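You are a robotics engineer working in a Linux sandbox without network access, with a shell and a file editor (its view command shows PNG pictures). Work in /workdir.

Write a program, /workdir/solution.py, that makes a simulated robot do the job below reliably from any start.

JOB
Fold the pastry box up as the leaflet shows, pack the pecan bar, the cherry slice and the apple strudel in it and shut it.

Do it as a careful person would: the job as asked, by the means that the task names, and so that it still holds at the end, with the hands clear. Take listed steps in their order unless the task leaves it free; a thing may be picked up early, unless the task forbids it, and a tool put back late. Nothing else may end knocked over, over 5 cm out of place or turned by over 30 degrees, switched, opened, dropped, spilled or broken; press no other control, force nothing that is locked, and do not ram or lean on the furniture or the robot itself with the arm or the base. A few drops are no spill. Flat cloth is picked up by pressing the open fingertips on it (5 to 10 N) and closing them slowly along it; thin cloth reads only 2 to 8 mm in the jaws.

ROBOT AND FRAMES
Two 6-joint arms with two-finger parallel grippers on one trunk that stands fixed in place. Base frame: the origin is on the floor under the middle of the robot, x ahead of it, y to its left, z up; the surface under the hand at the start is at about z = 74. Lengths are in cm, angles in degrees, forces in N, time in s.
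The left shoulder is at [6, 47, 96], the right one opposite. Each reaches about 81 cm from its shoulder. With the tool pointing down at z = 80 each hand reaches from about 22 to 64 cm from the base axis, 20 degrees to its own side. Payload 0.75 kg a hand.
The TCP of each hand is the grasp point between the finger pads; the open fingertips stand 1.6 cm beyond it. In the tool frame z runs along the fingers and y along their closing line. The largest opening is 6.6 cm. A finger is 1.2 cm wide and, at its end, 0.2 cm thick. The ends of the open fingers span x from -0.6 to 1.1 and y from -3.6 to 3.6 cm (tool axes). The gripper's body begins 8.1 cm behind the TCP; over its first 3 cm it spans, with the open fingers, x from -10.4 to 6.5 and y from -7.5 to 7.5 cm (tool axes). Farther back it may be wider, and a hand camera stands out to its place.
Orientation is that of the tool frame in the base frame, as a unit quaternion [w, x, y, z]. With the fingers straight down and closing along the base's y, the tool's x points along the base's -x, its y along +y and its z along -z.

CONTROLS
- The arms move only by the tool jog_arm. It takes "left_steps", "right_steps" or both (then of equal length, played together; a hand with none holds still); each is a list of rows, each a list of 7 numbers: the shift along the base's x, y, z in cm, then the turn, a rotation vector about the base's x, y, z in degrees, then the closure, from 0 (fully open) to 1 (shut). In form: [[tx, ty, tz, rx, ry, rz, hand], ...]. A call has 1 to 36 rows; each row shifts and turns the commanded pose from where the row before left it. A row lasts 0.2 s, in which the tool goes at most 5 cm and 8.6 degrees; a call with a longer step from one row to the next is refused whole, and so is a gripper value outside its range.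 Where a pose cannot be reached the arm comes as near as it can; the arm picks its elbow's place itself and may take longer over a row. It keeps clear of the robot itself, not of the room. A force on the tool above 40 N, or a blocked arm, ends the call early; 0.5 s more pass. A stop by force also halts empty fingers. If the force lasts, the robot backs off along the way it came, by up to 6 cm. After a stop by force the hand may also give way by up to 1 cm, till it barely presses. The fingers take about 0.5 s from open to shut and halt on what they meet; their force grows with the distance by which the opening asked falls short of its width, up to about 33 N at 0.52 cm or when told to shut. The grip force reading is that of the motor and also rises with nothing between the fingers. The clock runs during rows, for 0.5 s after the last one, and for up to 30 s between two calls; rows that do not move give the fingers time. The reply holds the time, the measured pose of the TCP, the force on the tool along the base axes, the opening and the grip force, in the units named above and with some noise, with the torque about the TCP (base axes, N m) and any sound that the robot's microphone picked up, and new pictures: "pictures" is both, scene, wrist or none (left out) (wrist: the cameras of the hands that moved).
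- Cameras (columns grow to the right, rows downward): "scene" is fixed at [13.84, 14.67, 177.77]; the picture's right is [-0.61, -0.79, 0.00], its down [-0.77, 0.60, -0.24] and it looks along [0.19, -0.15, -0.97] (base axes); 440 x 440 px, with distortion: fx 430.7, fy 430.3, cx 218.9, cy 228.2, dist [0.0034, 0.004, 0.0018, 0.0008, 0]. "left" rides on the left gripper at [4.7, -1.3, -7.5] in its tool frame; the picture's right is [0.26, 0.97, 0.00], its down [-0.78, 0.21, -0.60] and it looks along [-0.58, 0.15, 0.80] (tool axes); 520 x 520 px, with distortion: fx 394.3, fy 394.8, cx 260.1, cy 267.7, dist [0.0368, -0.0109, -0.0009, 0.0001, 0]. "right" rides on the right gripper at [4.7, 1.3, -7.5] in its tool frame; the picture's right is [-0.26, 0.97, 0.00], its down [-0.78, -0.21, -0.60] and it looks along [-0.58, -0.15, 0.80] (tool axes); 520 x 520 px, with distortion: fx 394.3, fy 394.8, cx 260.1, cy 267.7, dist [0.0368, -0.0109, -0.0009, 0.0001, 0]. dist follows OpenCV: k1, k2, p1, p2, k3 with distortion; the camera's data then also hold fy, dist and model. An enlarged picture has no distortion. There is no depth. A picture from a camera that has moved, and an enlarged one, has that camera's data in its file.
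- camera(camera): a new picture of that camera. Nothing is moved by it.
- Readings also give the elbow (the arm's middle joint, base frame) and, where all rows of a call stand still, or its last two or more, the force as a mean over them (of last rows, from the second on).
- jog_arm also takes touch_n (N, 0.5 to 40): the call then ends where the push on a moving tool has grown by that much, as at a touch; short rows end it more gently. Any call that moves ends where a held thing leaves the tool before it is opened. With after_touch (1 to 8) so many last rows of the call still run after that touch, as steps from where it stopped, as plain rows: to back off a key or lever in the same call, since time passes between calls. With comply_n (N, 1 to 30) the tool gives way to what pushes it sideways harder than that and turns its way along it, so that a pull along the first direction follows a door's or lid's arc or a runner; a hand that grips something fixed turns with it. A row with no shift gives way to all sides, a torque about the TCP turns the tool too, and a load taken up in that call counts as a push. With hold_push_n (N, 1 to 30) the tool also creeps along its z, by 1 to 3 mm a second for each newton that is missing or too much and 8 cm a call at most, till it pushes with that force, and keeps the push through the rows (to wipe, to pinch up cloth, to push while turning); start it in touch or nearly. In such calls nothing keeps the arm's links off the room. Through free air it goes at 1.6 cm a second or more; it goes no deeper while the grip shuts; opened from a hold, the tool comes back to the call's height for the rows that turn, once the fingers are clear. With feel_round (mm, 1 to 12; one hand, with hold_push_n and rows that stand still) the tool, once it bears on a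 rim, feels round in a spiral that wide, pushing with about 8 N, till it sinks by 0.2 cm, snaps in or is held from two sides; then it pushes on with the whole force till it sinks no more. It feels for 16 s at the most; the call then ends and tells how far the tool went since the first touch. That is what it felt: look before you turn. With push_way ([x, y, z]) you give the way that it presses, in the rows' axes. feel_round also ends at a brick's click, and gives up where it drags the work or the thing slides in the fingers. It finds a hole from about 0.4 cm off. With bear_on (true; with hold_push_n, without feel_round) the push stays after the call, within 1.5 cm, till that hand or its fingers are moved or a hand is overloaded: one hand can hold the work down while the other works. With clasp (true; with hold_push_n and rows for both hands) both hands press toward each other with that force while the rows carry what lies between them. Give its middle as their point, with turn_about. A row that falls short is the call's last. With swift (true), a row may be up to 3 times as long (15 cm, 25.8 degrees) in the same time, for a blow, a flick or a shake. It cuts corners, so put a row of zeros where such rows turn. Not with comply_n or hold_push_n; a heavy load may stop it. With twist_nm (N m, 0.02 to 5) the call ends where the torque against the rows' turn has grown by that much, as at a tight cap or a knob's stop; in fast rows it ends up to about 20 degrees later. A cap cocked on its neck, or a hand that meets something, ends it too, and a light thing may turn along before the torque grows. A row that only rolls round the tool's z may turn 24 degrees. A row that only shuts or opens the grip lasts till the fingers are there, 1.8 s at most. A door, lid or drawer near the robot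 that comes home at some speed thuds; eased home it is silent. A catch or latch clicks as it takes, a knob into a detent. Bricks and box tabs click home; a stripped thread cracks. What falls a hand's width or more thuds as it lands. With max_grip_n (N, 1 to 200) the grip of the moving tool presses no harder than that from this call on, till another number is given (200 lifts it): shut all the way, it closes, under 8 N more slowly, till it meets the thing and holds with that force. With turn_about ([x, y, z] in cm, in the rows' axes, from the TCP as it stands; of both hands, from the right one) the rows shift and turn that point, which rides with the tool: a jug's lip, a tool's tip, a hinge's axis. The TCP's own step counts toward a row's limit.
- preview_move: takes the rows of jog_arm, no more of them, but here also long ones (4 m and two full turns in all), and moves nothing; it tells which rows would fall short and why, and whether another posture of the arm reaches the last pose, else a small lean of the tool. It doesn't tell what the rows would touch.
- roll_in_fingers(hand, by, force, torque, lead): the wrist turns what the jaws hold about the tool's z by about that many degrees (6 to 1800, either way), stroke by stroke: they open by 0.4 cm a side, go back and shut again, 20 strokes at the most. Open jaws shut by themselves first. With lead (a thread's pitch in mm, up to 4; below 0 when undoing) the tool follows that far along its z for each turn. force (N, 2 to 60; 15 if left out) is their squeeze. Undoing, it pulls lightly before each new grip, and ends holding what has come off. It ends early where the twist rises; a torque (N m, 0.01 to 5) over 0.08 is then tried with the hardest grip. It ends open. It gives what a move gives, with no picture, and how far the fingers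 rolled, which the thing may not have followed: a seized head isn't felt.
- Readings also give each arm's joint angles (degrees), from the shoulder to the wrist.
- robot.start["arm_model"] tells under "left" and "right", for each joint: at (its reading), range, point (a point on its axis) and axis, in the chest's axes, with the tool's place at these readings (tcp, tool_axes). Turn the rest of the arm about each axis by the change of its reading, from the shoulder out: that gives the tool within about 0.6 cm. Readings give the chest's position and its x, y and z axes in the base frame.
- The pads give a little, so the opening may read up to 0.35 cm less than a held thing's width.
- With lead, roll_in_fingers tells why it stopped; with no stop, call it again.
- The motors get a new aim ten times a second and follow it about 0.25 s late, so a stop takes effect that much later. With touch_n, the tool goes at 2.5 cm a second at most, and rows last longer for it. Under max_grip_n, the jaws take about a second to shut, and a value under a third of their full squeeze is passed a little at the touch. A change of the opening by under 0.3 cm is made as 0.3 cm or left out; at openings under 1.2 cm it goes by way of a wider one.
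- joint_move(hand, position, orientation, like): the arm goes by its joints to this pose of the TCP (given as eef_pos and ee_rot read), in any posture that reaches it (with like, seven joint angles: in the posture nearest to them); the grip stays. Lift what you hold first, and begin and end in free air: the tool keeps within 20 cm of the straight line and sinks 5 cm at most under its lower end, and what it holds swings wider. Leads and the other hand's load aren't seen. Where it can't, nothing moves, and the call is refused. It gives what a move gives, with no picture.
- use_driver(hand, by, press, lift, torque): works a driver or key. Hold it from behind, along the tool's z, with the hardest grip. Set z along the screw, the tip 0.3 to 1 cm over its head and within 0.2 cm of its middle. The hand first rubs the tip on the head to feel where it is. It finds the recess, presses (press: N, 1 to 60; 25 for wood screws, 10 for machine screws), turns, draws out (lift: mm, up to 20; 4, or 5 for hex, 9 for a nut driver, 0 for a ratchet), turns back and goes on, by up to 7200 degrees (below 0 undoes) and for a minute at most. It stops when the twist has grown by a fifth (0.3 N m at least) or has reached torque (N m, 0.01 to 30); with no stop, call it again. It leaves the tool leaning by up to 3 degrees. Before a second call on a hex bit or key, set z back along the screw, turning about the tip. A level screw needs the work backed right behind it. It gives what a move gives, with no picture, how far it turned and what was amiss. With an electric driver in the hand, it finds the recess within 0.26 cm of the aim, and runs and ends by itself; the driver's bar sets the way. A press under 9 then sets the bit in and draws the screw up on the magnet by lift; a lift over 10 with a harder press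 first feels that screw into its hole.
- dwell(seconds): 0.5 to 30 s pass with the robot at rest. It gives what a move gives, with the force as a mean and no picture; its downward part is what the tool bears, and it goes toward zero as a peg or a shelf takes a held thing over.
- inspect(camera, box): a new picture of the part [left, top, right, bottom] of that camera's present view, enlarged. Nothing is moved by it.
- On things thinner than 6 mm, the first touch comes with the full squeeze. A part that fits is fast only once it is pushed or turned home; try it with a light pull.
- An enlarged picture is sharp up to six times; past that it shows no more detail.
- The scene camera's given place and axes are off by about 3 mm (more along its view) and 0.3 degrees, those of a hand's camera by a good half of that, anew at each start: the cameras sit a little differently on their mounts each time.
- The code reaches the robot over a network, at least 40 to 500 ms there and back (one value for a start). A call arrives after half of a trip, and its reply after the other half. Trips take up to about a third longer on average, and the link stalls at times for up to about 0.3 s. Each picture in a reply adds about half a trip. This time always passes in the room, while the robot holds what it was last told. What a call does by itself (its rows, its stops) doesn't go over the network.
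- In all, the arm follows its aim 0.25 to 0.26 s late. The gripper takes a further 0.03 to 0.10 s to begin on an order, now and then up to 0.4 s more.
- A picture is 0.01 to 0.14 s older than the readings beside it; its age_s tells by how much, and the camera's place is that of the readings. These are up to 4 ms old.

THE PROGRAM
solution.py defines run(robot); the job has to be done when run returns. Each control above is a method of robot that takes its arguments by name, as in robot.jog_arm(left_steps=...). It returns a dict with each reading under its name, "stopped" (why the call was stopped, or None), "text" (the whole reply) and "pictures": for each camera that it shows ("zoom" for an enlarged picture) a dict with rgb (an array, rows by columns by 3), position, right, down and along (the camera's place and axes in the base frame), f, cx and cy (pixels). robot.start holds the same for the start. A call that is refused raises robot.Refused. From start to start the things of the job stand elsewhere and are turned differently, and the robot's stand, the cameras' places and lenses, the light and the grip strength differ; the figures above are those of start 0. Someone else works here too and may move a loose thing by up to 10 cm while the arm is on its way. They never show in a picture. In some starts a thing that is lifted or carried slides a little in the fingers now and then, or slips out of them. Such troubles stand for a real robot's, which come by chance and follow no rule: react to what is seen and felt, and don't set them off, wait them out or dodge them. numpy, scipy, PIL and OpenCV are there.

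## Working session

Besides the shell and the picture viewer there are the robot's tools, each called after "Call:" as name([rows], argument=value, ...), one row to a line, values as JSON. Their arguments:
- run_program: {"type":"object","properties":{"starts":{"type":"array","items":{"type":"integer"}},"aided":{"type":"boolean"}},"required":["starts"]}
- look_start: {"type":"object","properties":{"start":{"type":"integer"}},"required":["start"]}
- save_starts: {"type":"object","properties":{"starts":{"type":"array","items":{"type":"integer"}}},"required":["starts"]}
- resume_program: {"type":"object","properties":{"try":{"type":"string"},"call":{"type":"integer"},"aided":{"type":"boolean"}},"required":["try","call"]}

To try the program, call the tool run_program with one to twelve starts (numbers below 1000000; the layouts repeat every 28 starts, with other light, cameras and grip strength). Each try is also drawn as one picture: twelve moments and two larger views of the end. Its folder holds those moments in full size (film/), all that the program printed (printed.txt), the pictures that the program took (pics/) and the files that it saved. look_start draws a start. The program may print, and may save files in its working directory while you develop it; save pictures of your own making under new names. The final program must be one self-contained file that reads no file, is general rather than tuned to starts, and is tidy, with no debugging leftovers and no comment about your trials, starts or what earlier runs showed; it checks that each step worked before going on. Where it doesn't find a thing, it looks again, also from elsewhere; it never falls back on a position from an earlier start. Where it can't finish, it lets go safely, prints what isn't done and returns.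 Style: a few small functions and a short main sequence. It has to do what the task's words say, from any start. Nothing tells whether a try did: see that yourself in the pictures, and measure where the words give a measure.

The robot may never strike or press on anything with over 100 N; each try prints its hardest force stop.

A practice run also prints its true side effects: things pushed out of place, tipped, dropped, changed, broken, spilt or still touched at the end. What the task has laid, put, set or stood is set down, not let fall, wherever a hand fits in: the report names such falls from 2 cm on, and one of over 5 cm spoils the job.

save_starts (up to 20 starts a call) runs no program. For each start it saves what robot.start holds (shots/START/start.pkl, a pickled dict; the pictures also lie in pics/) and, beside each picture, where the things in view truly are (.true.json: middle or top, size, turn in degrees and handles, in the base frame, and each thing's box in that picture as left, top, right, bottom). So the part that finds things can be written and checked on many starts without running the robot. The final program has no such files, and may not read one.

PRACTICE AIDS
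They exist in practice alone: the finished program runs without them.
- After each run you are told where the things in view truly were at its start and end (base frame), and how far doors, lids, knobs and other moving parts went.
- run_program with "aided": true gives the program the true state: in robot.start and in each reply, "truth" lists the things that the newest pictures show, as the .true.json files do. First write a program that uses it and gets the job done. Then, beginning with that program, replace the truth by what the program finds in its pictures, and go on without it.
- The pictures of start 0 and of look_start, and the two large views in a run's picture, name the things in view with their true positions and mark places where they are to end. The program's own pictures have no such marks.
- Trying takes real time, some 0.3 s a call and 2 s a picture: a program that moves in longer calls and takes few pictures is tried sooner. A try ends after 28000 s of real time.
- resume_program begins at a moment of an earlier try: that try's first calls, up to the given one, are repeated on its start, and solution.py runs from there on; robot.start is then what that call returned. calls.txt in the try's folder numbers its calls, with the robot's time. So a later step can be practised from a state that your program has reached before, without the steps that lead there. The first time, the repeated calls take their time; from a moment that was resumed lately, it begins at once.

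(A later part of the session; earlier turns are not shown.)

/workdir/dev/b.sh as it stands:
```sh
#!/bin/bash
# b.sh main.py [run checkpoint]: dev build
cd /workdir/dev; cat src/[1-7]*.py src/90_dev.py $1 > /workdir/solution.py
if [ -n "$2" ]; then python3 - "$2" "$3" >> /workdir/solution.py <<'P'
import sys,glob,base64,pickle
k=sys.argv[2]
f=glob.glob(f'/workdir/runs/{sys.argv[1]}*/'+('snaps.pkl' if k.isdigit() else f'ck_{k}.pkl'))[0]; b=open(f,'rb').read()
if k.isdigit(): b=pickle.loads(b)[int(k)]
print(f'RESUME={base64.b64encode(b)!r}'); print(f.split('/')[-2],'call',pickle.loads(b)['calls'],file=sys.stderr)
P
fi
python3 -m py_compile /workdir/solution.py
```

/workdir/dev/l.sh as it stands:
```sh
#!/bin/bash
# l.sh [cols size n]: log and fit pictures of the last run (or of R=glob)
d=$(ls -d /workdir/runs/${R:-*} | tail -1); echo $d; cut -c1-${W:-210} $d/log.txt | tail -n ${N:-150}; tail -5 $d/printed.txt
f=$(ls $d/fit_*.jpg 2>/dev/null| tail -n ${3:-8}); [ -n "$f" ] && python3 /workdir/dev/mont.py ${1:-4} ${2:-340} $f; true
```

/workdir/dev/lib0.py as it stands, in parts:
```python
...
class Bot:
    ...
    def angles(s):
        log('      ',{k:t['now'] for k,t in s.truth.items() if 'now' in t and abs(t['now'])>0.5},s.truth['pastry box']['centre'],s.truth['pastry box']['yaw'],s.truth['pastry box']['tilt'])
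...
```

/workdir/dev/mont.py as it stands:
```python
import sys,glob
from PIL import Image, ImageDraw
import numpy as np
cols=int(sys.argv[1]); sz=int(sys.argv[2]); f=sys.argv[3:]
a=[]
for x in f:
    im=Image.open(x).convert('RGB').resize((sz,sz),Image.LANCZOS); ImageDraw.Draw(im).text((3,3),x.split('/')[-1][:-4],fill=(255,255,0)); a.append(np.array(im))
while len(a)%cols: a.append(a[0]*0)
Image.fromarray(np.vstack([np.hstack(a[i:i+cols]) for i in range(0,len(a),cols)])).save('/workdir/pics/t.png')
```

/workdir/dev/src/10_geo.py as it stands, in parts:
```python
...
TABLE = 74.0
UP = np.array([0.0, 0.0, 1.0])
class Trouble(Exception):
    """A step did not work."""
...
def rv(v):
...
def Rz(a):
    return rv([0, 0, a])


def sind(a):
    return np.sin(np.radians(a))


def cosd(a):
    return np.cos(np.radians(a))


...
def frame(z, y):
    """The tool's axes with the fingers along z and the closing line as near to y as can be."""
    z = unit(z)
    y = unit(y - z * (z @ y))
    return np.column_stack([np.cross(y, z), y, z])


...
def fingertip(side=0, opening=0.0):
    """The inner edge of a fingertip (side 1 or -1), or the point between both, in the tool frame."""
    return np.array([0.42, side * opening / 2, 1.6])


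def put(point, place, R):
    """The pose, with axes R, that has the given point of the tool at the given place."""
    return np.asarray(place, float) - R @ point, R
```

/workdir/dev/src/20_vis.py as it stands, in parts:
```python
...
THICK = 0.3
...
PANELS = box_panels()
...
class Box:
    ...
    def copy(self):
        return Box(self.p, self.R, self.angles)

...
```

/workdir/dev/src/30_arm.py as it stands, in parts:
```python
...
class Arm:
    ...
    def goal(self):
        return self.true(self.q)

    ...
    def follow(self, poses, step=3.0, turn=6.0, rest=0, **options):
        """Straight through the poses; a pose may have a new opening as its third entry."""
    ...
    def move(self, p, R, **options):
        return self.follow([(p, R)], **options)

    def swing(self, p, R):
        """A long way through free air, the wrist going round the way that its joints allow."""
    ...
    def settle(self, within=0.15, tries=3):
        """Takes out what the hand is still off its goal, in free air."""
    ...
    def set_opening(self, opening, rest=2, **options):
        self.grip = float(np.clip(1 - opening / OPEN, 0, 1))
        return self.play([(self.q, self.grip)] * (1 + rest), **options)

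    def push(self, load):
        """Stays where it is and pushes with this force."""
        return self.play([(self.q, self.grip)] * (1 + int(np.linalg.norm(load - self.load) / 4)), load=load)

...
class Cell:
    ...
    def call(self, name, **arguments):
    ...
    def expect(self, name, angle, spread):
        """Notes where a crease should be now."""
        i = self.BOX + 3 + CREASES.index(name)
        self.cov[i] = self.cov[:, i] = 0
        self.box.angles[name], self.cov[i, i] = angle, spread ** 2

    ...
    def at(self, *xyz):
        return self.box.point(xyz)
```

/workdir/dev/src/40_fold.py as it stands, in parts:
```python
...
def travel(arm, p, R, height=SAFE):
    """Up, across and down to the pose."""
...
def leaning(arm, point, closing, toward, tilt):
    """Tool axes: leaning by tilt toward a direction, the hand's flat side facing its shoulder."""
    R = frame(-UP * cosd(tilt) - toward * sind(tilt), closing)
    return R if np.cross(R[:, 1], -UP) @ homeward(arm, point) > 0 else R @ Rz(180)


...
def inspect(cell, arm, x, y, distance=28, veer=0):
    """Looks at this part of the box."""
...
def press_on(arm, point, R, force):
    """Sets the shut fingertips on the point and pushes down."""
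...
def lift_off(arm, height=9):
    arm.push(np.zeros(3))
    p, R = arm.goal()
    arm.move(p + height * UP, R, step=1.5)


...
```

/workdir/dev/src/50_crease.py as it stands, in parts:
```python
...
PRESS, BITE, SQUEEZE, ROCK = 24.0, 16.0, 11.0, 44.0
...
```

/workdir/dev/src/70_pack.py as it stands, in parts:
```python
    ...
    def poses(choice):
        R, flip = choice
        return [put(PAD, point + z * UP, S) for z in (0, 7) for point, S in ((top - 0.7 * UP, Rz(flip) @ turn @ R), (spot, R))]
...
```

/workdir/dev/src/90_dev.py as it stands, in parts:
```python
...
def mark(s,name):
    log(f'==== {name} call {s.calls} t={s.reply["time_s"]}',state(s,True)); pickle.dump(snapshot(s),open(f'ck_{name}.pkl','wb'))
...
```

```bash
cd /workdir/dev; N=48 ./l.sh 3 400 3
```

```text
/workdir/runs/069_start15
602   look37 q=0.72 106 [106, 106, 106, 106] step [-0.   0.   0.3 -0.1 -0.   0. ] err [0.5 0.5 0.2] top=89±1(79) inner=89±1(100)
619l -5.2,22.9,0.8 e0.1,-0.1,0.0 F2,-0,4 w0.77/2 a43 ask0.8 goal0.7 front=89.5 top=79.2 inner=99.7 flap=93.7 left=88.6 LFE=89.6 LBE=93.6 LW=164.7 right=88.6 RFE=89.6 RBE=93.4 RW=85.3 @42.0,2.0,-2 stopped in row
   expect left wing 99
625   look38 q=0.72 101 [101, 60, 81, 78] step [-0.   0.  -0.   0.2 -0.1  0. ] err [0.5 0.5 0.1] top=89±1(79) inner=89±1(100) RW=88±1(82)
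629   look39 q=0.60 210 [188, 210, 210, 210] step [-0.1 -0.  -0.4  0.1  0.   0. ] err [ 0.5  0.5 -0.1] top=89±1(79) inner=89±1(100) RW=85±1(82)
645l 4.9,23.0,0.7 e-0.3,0.0,0.0 F-2,0,3 w0.64/19 a43 ask0.7 goal0.7 LW=83.6 RW=166.1 stopped in row 6 (left hand): the held thing left the tool; the commanded pose is now the  stopped in row 6 (left hand): the 
   expect right wing 99
651   look40 q=0.64 229 [229, 229, 229, 229] step [-0.1 -0.   0.   0.1  0.  -0. ] err [ 0.4  0.5 -0.2] top=89±1(79) inner=90±1(100) LW=98±1(84)
654   look41 q=0.59 177 [177, 177, 177, 177] step [-0.1 -0.1  0.1 -0.2  0.   0.1] err [ 0.3  0.6 -0. ] top=89±1(79) inner=90±1(100) LW=97±1(84)
==== wings call 654 t=1204.9 front=89.5 top=79.2 inner=99.7 flap=93.7 left=88.6 LFE=89.6 LBE=93.6 LW=83.6 right=88.6 RFE=89.6 RBE=93.4 RW=97.0 @42.0,1.9,-2
658   look42 q=0.61 220 [220, 219, 219, 219] step [ 0.  -0.3  0.1  0.   0.   0.1] err [0.3 0.6 0. ] top=89±1(79) inner=90±1(100) LW=97±1(84)
==== raised call 679 t=1258.1 front=89.5 top=79.2 inner=99.7 back=16.8 flap=93.7 left=88.7 LFE=89.6 LBE=93.6 LW=90.2 right=88.7 RFE=89.6 RBE=93.4 RW=97.0 @42.0,2.0,-2
==== under call 685 t=1273.8 front=89.6 top=79.2 inner=99.7 back=16.8 flap=93.7 left=88.7 LFE=89.6 LBE=93.6 LW=90.2 right=88.7 RFE=89.6 RBE=93.4 RW=96.9 @42.0,2.0,-2
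686l 0.2,33.2,3.1 e0.2,-0.0,0.1 F-3,-1,4 w0.06/0 a44 ask0.4 goal0.5  
687l 0.1,24.7,5.4 e0.1,0.1,0.1 F7,1,-6 w0.06/0 a36 ask1.3 goal1.4 back=29.2 
688l 0.1,20.5,10.4 e0.1,0.0,-0.0 F0,1,-6 w0.06/0 a29 ask1.9 goal2.0 back=44.8 
689l 0.1,16.3,12.6 e0.1,0.2,-0.0 F1,0,-7 w0.06/0 a22 ask2.4 goal2.5 back=59.4 lid=4.3 
690l 0.2,12.8,13.2 e0.2,0.2,0.3 F-7,4,1 w0.06/0 a15 ask2.8 goal2.9 back=72.4 lid=6.4 
691l 0.3,11.3,9.4 e0.3,0.4,0.1 F-7,3,4 w0.06/0 a8 ask3.1 goal3.2 back=77.0 
692l 0.3,10.4,8.1 e0.2,0.3,0.1 F-6,5,2 w0.06/0 a1 ask3.2 goal3.3 back=82.0 
693l 0.4,9.3,7.9 e0.3,0.4,0.1 F-6,6,3 w0.06/0 a1 ask3.8 goal3.3 back=89.6 
694l 0.9,8.4,7.8 e0.9,1.0,0.2 F-6,8,4 w0.06/0 a1 ask4.6 goal3.3 back=90.7 lid=18.0 
695l 1.0,7.5,7.8 e0.9,1.0,0.2 F-5,8,3 w0.06/0 a1 ask5.2 goal3.3 front=90.5 lid=30.3 z74.3 tilt1 
696l 1.0,5.7,7.7 e1.0,1.0,0.2 F-7,8,3 w0.06/0 a1 ask5.9 goal3.3 front=90.1 lid=49.8 LBE=94.9 RBE=94.9 
697l 0.6,2.9,7.6 e0.6,0.5,0.3 F-4,6,4 w0.06/0 a44 ask0.4 goal0.5 front=89.7 lid=66.5 
698l 0.5,0.5,7.4 e0.5,0.3,0.4 F-7,7,3 w0.06/0 a36 ask1.3 goal1.4 lid=74.2 
==== landed call 698 t=1295.6 front=89.7 top=79.2 inner=99.8 back=90.7 lid=74.2 flap=93.6 left=88.7 LFE=89.6 LBE=95.0 LW=90.2 right=88.7 RFE=89.6 RBE=95.0 RW=96.9 @42.0,2.0,-2
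699r 0.3,-8.3,5.5 e0.3,-0.2,0.1 F-1,-3,6 w1.09/0 a29 ask1.9 goal2.0 lid=73.8 flap=103.6 
700l 0.6,-1.0,7.1 e0.6,0.5,0.5 F-6,7,5 w0.06/0 a22 ask2.4 goal2.5 lid=77.9 flap=106.4 
701l 1.0,-2.4,6.7 e0.9,0.7,0.7 F-7,10,7 w0.10/0 a15 ask2.8 goal2.9 lid=81.5 flap=115.1 
702r 0.3,-8.3,5.5 e0.3,-0.2,0.1 F1,-2,-1 w1.09/0 a8 ask3.1 goal3.2 flap=117.9 
703r 0.0,-16.1,13.4 e0.0,-0.1,-0.0 F7,5,-5 w1.18/0 a1 ask3.2 goal3.3 lid=82.7 flap=95.1 @41.4,1.5,-3 
704r -11.6,-36.9,26.5 e-0.1,-0.0,0.1 F5,2,-0 w1.18/0 a1 ask3.7 goal3.3  
706l 0.2,-3.0,4.8 e0.2,-0.0,0.0 F-3,2,5 w0.06/0 a1 ask4.5 goal3.3 lid=91.2 flap=93.8 left=89.4 right=89.4 RBE=94.8 
707l 0.1,-3.0,4.8 e0.1,0.0,-0.0 F-3,2,8 w0.06/0 a1 ask5.2 goal3.3 lid=91.6 
708l 0.1,-3.0,4.8 e0.1,-0.0,-0.0 F-3,3,1 w0.06/0 a1 ask5.9 goal3.3  
709l -0.1,-3.0,18.8 e-0.1,0.0,-0.0 F1,-1,-5 w0.06/0  lid=54.7 LBE=89.5 RBE=88.3 @41.4,0.7,-3 
710l 0.0,-2.9,18.9 e0.0,0.1,0.1 F1,-1,-5 w0.06/0   
711l -14.0,31.0,26.5 e-0.2,-0.0,0.1 F6,-4,1 w0.06/0  back=51.7 
==== shut call 712 t=1323.6 front=89.5 top=79.1 inner=99.8 back=51.7 lid=54.7 flap=93.7 left=89.5 LFE=89.6 LBE=89.5 LW=90.2 right=89.5 RFE=89.6 RBE=88.3 RW=96.9 @41.4,0.7,-3
==== shut call 714 t=1354.7 front=89.5 top=79.1 inner=99.8 back=51.7 lid=54.7 flap=93.7 left=89.5 LFE=89.6 LBE=89.5 LW=90.2 right=89.5 RFE=89.6 RBE=88.3 RW=96.9 @41.4,0.7,-3
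==== shut call 716 t=1385.9 front=89.5 top=79.1 inner=99.8 back=51.7 lid=54.7 flap=93.7 left=89.5 LFE=89.6 LBE=89.5 LW=90.2 right=89.5 RFE=89.6 RBE=88.3 RW=96.9 @41.4,0.7,-3
==== end call 716 t 1385.9 front=89.5 top=79.1 inner=99.8 back=51.7 lid=54.7 flap=93.7 left=89.5 LFE=89.6 LBE=89.5 LW=90.2 right=89.5 RFE=89.6 RBE=88.3 RW=96.9 @41.4,0.7,-3
```

View /workdir/pics/t.png

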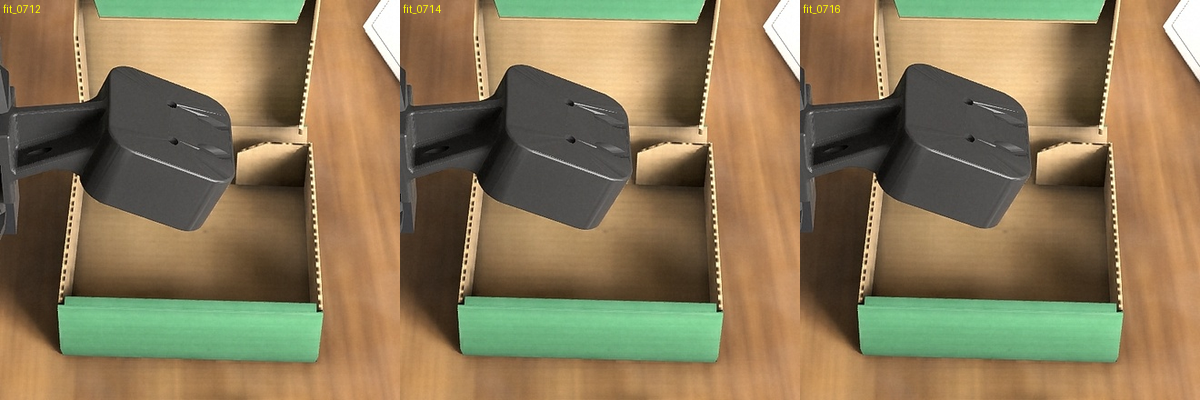

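```bash
cd /workdir/dev; cat > src/75_lid.py <<'P'


# ---------------------------------------------------------------- the lid
WING = {'left wing': 85, 'right wing': 85}


def bent(box, **angles):
    box = box.copy()
    box.angles.update(angles)
    return box


def wing_pose(box, name, back=0.0):
    """The pose in which the fingers have the wing at the angle at which it enters the box and rubs on its side."""
    s, (X, Y, _) = np.sign(PANELS[name][1][0]), box.R.T
    R = frame(-UP * cosd(40) - Y * sind(40), X)
    R = rv(0.85 * back * X) @ rv(s * (90 - WING[name]) * Y) @ (R if R[2, 0] < 0 else R @ Rz(180))
    box = bent(box, back=back, lid=back / 20, **{name: WING[name]})
    return put(fingertip(), box.point([9.4 * s, 22.4, THICK / 2], name), R)


def take_wing(cell, name):
    arm, (p, R) = cell.left, wing_pose(cell.box, name)
    travel(arm, p + 6 * UP, R, height=TABLE + 9)
    arm.set_opening(3.5, 0, max_grip_n=8)
    arm.move(p + 0.2 * UP, R, step=1)
    arm.settle(0.12, 4)
    arm.set_opening(0, 4)
    cell.expect(name, WING[name], 1.5)


def guard_pose(cell, opening, lift=0.0):
    point, Y = cell.at(0, -8.5, 5.0 + lift), cell.box.R[:, 1]
    R = leaning(cell.right, point, Y, -Y, 45)
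    return put(fingertip(-np.sign(R[2, 1]), opening), point, R)


def raise_lid(cell):
    """Sets both wings, and lifts the lid by the left one while the right hand holds the front wall down."""
    arm = cell.left
    take_wing(cell, 'right wing')
    arm.set_opening(3.5)
    p, R = guard_pose(cell, 0)
    press_on(cell.right, p + R @ fingertip(), R, 8)
    take_wing(cell, 'left wing')
    arm.follow([wing_pose(cell.box, 'left wing', back) for back in np.linspace(8, 80, 10)], step=1, turn=3)
    arm.set_opening(4)


def shut_poses(arm, box):
    """The fingertip on the lid's outer face: low down till the back wall stands, then sliding outward."""
    X, Y, _ = box.R.T
    stations = [(8, 0, 20, 58), (16, 0, 12, 58), (40, 5, 11, 58), (52, 14, 10, 56), (60, 24, 9, 54), (66, 28, 5, 52), (72, 30, 3.5, 50), (80, 32, 3.2, 48),
                (91, 33, 3.2, 45), (91, 45, 3.8, 45), (91, 60, 5, 45), (90, 72, 7, 45), (90, 78, 9, 45), (90, 85, 10.5, 45)]
    upright = leaning(arm, box.p, X, -X, 0)
    return [put(fingertip(), bent(box, back=back, lid=lid).point([0, 13.4 + u, -0.35], 'lid'), rv(-tilt * X) @ upright)
            for back, lid, u, tilt in stations]


def shut_lid(cell):
    arm, guard, Y = cell.left, cell.right, cell.box.R[:, 1]
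    raise_lid(cell)
    cell.call('camera', camera='scene'); cell.mark('raised')  #dev
    first, *poses, tucked = shut_poses(arm, cell.box)
    lift_off(arm, 4)
    arm.swing(first[0] + 15 * UP + 3 * Y, first[1])
    arm.set_opening(0.2, 0, max_grip_n=SQUEEZE)
    arm.follow([first, *poses[:7]], step=1.2, turn=3)
    for pose in poses[7:]:
        arm.move(*pose, step=0.6)
        if np.linalg.norm(arm.pose()[0] - pose[0]) > 2:
            raise Trouble('the lid is stuck')
    guard.follow([(*guard_pose(cell, 1.2), 1.2)], step=0.2, rest=2)
    arm.move(*tucked, step=0.4)
    guard.push(np.zeros(3))
    guard.move(guard.goal()[0] + 8 * (UP - Y), guard.goal()[1])
    for force in (4, 10):
        arm.move(*put(fingertip(), cell.at(0, -2.5, 4.8), tucked[1]), step=0.3, rest=3, load=-force * UP)
    lift_off(arm, 14)
P
cat > m1.py <<'P'
def main(cell):
    L,Rr=cell.left,cell.right
    WING.update({'left wing':79,'right wing':85})
    inspect(cell,L,0,22,34)
    inspect(cell,Rr,0,0); cell.call("camera",camera="scene")
    cell.verbose=1
    shut_lid(cell)
    cell.call('dwell',seconds=30); cell.call("camera",camera="scene"); cell.mark('shut')
P
./b.sh m1.py 062 rw
```

```text
062_start15 call 599
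```

Call:
resume_program(try="062_start15", call=599, aided=true)

```text
start 15: the program ran to its end; ended at 1199 s after 40 calls; force stops 0; side effects: bake box roll is still touched; bake box lid is still touched; picture: runs/070_start15/film.png
truly, at the start (base frame, cm): pastry box middle [40.1, 19.1, 74.1], turned 15.0 degrees; pecan bar middle [47.5, -34.0, 75.6], turned 115.0 degrees; pastry box inside top [40.1, 19.3, 74.3], turned 15.0 degrees; cherry slice middle [44.4, -27.3, 75.5], turned 115.0 degrees; apple strudel middle [41.2, -20.6, 75.8], turned 113.0 degrees; pastry box front wall middle [42.9, 8.3, 74.1], turned to -0.0 degrees (shut 90.0, open 0.0); pastry box left side middle [29.8, 16.4, 74.1], turned to 0.0 degrees (shut 90.0, open 0.0); pastry box wall top middle [43.6, 5.8, 74.1], turned to -0.0 degrees (shut 90.0, open 0.0); pastry box left front ear middle [32.7, 5.4, 74.1], turned to -0.0 degrees (shut 90.0, open 0.0); pastry box inner wall middle [44.2, 3.3, 74.1], turned to -0.0 degrees (shut 90.0, open 0.0); pastry box right side middle [50.4, 21.8, 74.1], turned to 0.0 degrees (shut 90.0, open 0.0); pastry box back wall middle [37.3, 29.9, 74.1], turned to -0.0 degrees (shut 90.0, open 0.0); pastry box right front ear middle [53.3, 10.7, 74.1], turned to -0.0 degrees (shut 90.0, open 0.0); pastry box left back ear middle [27.0, 27.2, 74.1], turned to 0.0 degrees (shut 90.0, open 0.0); pastry box right back ear middle [47.6, 32.5, 74.1], turned to 0.0 degrees (shut 90.0, open 0.0); pastry box lid middle [34.6, 40.2, 74.1], turned to 0.0 degrees (shut 90.0, open 0.0)
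truly, at the end (base frame, cm): pastry box middle [42.3, 1.9, 74.2], turned -2.0 degrees; pecan bar middle [47.5, -34.0, 75.6], turned 115.0 degrees; pastry box inside top [42.3, 2.1, 74.3], turned -2.0 degrees; cherry slice middle [44.4, -27.3, 75.5], turned 115.0 degrees; apple strudel middle [41.2, -20.6, 75.8], turned 113.0 degrees; pastry box wall top middle [42.0, -6.6, 78.7], turned to 79.3 degrees (shut 90.0, open 0.0); pastry box front wall middle [42.0, -7.0, 76.4], turned to 90.6 degrees (shut 90.0, open 0.0); pastry box inner wall middle [42.0, -6.3, 76.5], turned to 99.7 degrees (shut 90.0, open 0.0); pastry box lid middle [42.4, 4.9, 84.8], turned to 42.5 degrees (shut 90.0, open 0.0); pastry box back wall middle [42.6, 10.8, 76.5], turned to 90.9 degrees (shut 90.0, open 0.0); pastry box right back ear middle [48.5, 9.9, 76.5], turned to 98.6 degrees (shut 90.0, open 0.0); pastry box right lid wing middle [50.5, 3.1, 83.8], turned to 85.3 degrees (shut 90.0, open 0.0); pastry box left back ear middle [36.7, 10.3, 76.5], turned to 98.6 degrees (shut 90.0, open 0.0); pastry box lid flap middle [42.2, -2.1, 89.5], turned to 93.6 degrees (shut 90.0, open 0.0); pastry box left lid wing middle [34.1, 3.8, 83.8], turned to 79.6 degrees (shut 90.0, open 0.0); pastry box right side middle [50.8, 1.6, 76.4], turned to 88.7 degrees (shut 90.0, open 0.0)
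truly, parts that move: pastry box front wall turns from 90 (shut) to 0 (open) degrees: -0 at the start, -0 to 90.6 on the way, 90.6 at the end; pastry box left side turns from 90 (shut) to 0 (open) degrees: 0 at the start, 0 to 88.7 on the way, 88.7 at the end; pastry box wall top turns from 90 (shut) to 0 (open) degrees: -0 at the start, -0 to 79.3 on the way, 79.3 at the end; pastry box left front ear turns from 90 (shut) to 0 (open) degrees: -0 at the start, -0 to -0 on the way, -0 at the end; pastry box inner wall turns from 90 (shut) to 0 (open) degrees: -0 at the start, -0 to 99.7 on the way, 99.7 at the end; pastry box right side turns from 90 (shut) to 0 (open) degrees: 0 at the start, 0 to 88.7 on the way, 88.7 at the end; pastry box back wall turns from 90 (shut) to 0 (open) degrees: -0 at the start, -0 to 90.9 on the way, 90.9 at the end; pastry box right front ear turns from 90 (shut) to 0 (open) degrees: -0 at the start, -0 to -0 on the way, -0 at the end
```

```bash
cd /workdir/dev; N=100 ./l.sh 3 400 0 | grep -E "=|rror|rouble"
```

```text
601   look37 q=0.66 223 [223, 223, 223, 223] step [-0.1 -0.   0.2 -0.1  0.   0.1] err [0.4 0.6 0.2] top=89±1(79) inner=89±1(100)
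604   look38 q=0.61 220 [220, 220, 220, 219] step [ 0.1 -0.3  0.1 -0.   0.   0.1] err [0.4 0.6 0.2] top=89±1(79) inner=90±1(100)
606l 8.1,22.5,7.6 e-0.0,0.1,-0.0 F1,0,3 w6.59/0  front=89.5 top=79.3 inner=99.7 flap=93.8 left=88.6 LFE=89.6 LBE=93.6 LW=83.6 right=88.6 RFE=89.6 RBE=93.4 RW=86.7 @42.1,1.9,-2 
611l 8.1,22.4,1.7 e0.0,0.0,-0.1 F-4,1,3 w0.26/8  RW=85.4 
618r 0.2,-8.3,5.2 e0.2,0.2,0.2 F-3,-3,11 w0.10/0  front=89.8 
626l -8.1,22.5,1.7 e0.2,0.1,-0.1 F0,1,2 w0.22/14  LW=79.1 
627l -8.2,9.8,13.5 e0.1,0.5,-0.2 F-6,10,1 w0.22/14  front=89.5 back=74.2 lid=7.6 LW=79.9 
628l -8.6,9.4,13.5 e-0.4,0.2,-0.2 F-6,7,0 w4.03/0  back=16.2 lid=-2.8 
==== raised call 629 t=1169.5 front=89.5 top=79.3 inner=99.7 back=16.2 lid=-2.8 flap=93.7 left=88.7 LFE=89.6 LBE=93.6 LW=79.9 right=88.7 RFE=89.6 RBE=93.4 RW=85.3 @42.1,2.1,-1
635l 0.1,13.7,13.1 e0.1,4.9,5.3 F-6,3,0 w0.19/0  back=68.7 lid=6.5 
636l 0.2,9.2,7.9 e0.2,0.3,0.1 F-6,4,4 w0.19/0  back=90.1 lid=6.9 
637l 0.8,8.5,7.6 e0.8,1.1,-0.0 F-7,8,3 w0.19/0  back=90.7 lid=17.9 RBE=93.7 
638l 1.0,7.6,7.7 e0.9,1.2,0.0 F-7,8,4 w0.19/0  front=90.6 lid=30.3 LBE=94.0 RBE=94.0 
639l 1.3,6.4,7.5 e1.3,1.7,-0.0 F-9,13,4 w0.22/1  lid=42.6 LBE=97.5 LW=79.6 RBE=97.5 
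    raise Trouble('the lid is stuck')
<run_path>.Trouble: the lid is stuck
==== end call 639 t 1198.7 front=90.6 top=79.3 inner=99.7 back=90.9 lid=42.6 flap=93.6 left=88.7 LFE=89.6 LBE=97.5 LW=79.6 right=88.7 RFE=89.6 RBE=97.5 RW=85.3 @42.3,1.9,-2
```

```bash
cd /workdir/dev; ls -la . src; wc -l src/*.py; cat b.sh; cat l.sh; cat src/10_geo.py
```

```text
.:
total 120
drwxr-xr-x 3 agent agent  4096 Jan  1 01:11 .
drwxr-xr-x 8 agent agent  4096 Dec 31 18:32 ..
-rwxr-xr-x 1 agent agent   569 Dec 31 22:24 b.sh
-rw-r--r-- 1 agent agent   688 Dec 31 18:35 e1.py
-rw-r--r-- 1 agent agent  1056 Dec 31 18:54 e2.py
-rw-r--r-- 1 agent agent   671 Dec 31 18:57 e3.py
-rw-r--r-- 1 agent agent  1038 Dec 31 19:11 e4.py
-rw-r--r-- 1 agent agent   936 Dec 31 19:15 e5.py
-rw-r--r-- 1 agent agent  1018 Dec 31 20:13 k.py
-rw-r--r-- 1 agent agent  2893 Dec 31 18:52 kin.py
-rwxr-xr-x 1 agent agent   334 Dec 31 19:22 l.sh
-rwxr-xr-x 1 agent agent   239 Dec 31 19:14 last.sh
-rw-r--r-- 1 agent agent   286 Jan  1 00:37 lay.py
-rw-r--r-- 1 agent agent  3708 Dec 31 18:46 lib0.py
-rw-r--r-- 1 agent agent   312 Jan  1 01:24 m1.py
-rwxr-xr-x 1 agent agent    88 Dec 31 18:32 mk.sh
-rw-r--r-- 1 agent agent   452 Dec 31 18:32 mont.py
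-rw-r--r-- 1 agent agent   777 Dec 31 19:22 off.py
-rw-r--r-- 1 agent agent   996 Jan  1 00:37 ortho.py
-rw-r--r-- 1 agent agent   606 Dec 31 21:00 rep.py
-rw-r--r-- 1 agent agent   749 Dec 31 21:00 rep2.py
-rw-r--r-- 1 agent agent   532 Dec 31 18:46 res.py
-rw-r--r-- 1 agent agent   447 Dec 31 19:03 resume.py
drwxr-xr-x 2 agent agent  4096 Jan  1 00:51 src
-rw-r--r-- 1 agent agent   401 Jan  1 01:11 t.py
-rw-r--r-- 1 agent agent  2594 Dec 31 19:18 tools.py
-rw-r--r-- 1 agent agent 15076 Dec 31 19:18 vis.py

src:
total 80
drwxr-xr-x 2 agent agent  4096 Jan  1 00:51 .
drwxr-xr-x 3 agent agent  4096 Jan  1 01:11 ..
-rw-r--r-- 1 agent agent  3746 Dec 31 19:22 10_geo.py
-rw-r--r-- 1 agent agent 15866 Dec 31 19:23 20_vis.py
-rw-r--r-- 1 agent agent 11030 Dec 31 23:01 30_arm.py
-rw-r--r-- 1 agent agent  5658 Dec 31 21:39 40_fold.py
-rw-r--r-- 1 agent agent  6149 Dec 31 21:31 50_crease.py
-rw-r--r-- 1 agent agent  5765 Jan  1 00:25 60_walls.py
-rw-r--r-- 1 agent agent  1642 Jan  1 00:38 70_pack.py
-rw-r--r-- 1 agent agent  3245 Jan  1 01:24 75_lid.py
-rw-r--r-- 1 agent agent  4526 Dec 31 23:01 90_dev.py
  123 src/10_geo.py
  318 src/20_vis.py
  242 src/30_arm.py
  147 src/40_fold.py
  135 src/50_crease.py
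  126 src/60_walls.py
   45 src/70_pack.py
   79 src/75_lid.py
   67 src/90_dev.py
 1282 total
#!/bin/bash
# b.sh main.py [run checkpoint]: dev build
cd /workdir/dev; cat src/[1-7]*.py src/90_dev.py $1 > /workdir/solution.py
if [ -n "$2" ]; then python3 - "$2" "$3" >> /workdir/solution.py <<'P'
import sys,glob,base64,pickle
k=sys.argv[2]
f=glob.glob(f'/workdir/runs/{sys.argv[1]}*/'+('snaps.pkl' if k.isdigit() else f'ck_{k}.pkl'))[0]; b=open(f,'rb').read()
if k.isdigit(): b=pickle.loads(b)[int(k)]
print(f'RESUME={base64.b64encode(b)!r}'); print(f.split('/')[-2],'call',pickle.loads(b)['calls'],file=sys.stderr)
P
fi
python3 -m py_compile /workdir/solution.py
#!/bin/bash
# l.sh [cols size n]: log and fit pictures of the last run (or of R=glob)
d=$(ls -d /workdir/runs/${R:-*} | tail -1); echo $d; cut -c1-${W:-210} $d/log.txt | tail -n ${N:-150}; tail -5 $d/printed.txt
f=$(ls $d/fit_*.jpg 2>/dev/null| tail -n ${3:-8}); [ -n "$f" ] && python3 /workdir/dev/mont.py ${1:-4} ${2:-340} $f; true
"""Folds the pastry box, packs the three pastries in it and shuts it.

Lengths are in cm and angles in degrees. The box's own frame has its origin under the middle of
the base, X across the box, Y toward the lid and Z up.
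"""
import cv2
import numpy as np
from scipy.spatial.transform import Rotation
import pickle, copy, time, traceback  #dev
np.set_printoptions(precision=2, suppress=True, linewidth=200)  #dev
LOG = open('log.txt', 'w')  #dev
def log(*a): print(*a, file=LOG, flush=True)  #dev

TABLE = 74.0
UP = np.array([0.0, 0.0, 1.0])


class Trouble(Exception):
    """A step did not work."""


# ---------------------------------------------------------------- geometry and the arms' joints
def rv(v):
    angle = np.linalg.norm(v) * np.pi / 180
    if angle < 1e-12:
        return np.eye(3)
    x, y, z = unit(v)
    cross = np.array([[0, -z, y], [z, 0, -x], [-y, x, 0]])
    return np.eye(3) + np.sin(angle) * cross + (1 - np.cos(angle)) * cross @ cross


def rvec(R):
    return Rotation.from_matrix(R).as_rotvec(degrees=True)


def Rx(a):
    return rv([a, 0, 0])


def Ry(a):
    return rv([0, a, 0])


def Rz(a):
    return rv([0, 0, a])


def sind(a):
    return np.sin(np.radians(a))


def cosd(a):
    return np.cos(np.radians(a))


def atand(y, x):
    return np.degrees(np.arctan2(y, x))


def unit(v):
    return np.asarray(v, float) / np.linalg.norm(v)


def frame(z, y):
    """The tool's axes with the fingers along z and the closing line as near to y as can be."""
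    z = unit(z)
    y = unit(y - z * (z @ y))
    return np.column_stack([np.cross(y, z), y, z])


SHOULDER = {'left': np.array([6, 47, 96.0]), 'right': np.array([6, -47, 96.0])}
SENSE = {'left': np.array([-1, 1, 1, -1, 1, -1]), 'right': np.ones(6)}
UPPER_ARM, CRANK, FOREARM, WRIST = np.hypot(30, 6), atand(6, 30), 30.0, 20.0
LIMITS = np.array([[-175, 175], [-104, 70], [CRANK + 6, 178], [-175, 175], [4, 126], [-175, 175]])


def chain(hand, q):
    """Elbow, wrist, TCP and tool axes at these joint angles."""
    q = q * SENSE[hand]
    elbow = SHOULDER[hand] + UPPER_ARM * (Rz(q[0]) @ Ry(q[1] + CRANK))[:, 2]
    forearm = Rz(q[0]) @ Ry(q[1] + q[2])
    wrist = elbow + FOREARM * forearm[:, 2]
    R = forearm @ Rz(q[3]) @ Ry(q[4]) @ Rz(q[5])
    return elbow, wrist, wrist + WRIST * R[:, 2], R


def fk(hand, q):
    return chain(hand, q)[2:]


def ik(hand, p, R):
    """Joint angles for a pose; beyond reach, those of the stretched arm."""
    d = p - WRIST * R[:, 2] - SHOULDER[hand]
    bend = np.degrees(np.arccos(np.clip((d @ d - UPPER_ARM ** 2 - FOREARM ** 2) / (2 * UPPER_ARM * FOREARM), -1, 1)))
    lean = atand(np.hypot(d[0], d[1]), d[2]) - atand(FOREARM * sind(bend), UPPER_ARM + FOREARM * cosd(bend))
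    swing = atand(d[1], d[0])
    W = (Rz(swing) @ Ry(lean + bend)).T @ R
    return SENSE[hand] * [swing, lean - CRANK, bend + CRANK, atand(W[1, 2], W[0, 2]),
                          atand(np.hypot(W[0, 2], W[1, 2]), W[2, 2]), atand(W[2, 1], -W[2, 0])]


def leeway(q):
    """Degrees to the nearest joint limit; below 0 the pose is out of reach."""
    return min((q - LIMITS[:, 0]).min(), (LIMITS[:, 1] - q).min())


def jacobian(hand, q):
    """Turn and shift of the tool for one degree of each joint."""
    p, R = fk(hand, q)
    moved = [fk(hand, q + 0.01 * e) for e in np.eye(6)]
    return 100 * np.array([[*rvec(R2 @ R.T), *(p2 - p)] for p2, R2 in moved]).T


def fingertip(side=0, opening=0.0):
    """The inner edge of a fingertip (side 1 or -1), or the point between both, in the tool frame."""
    return np.array([0.42, side * opening / 2, 1.6])


def put(point, place, R):
    """The pose, with axes R, that has the given point of the tool at the given place."""
    return np.asarray(place, float) - R @ point, R
```

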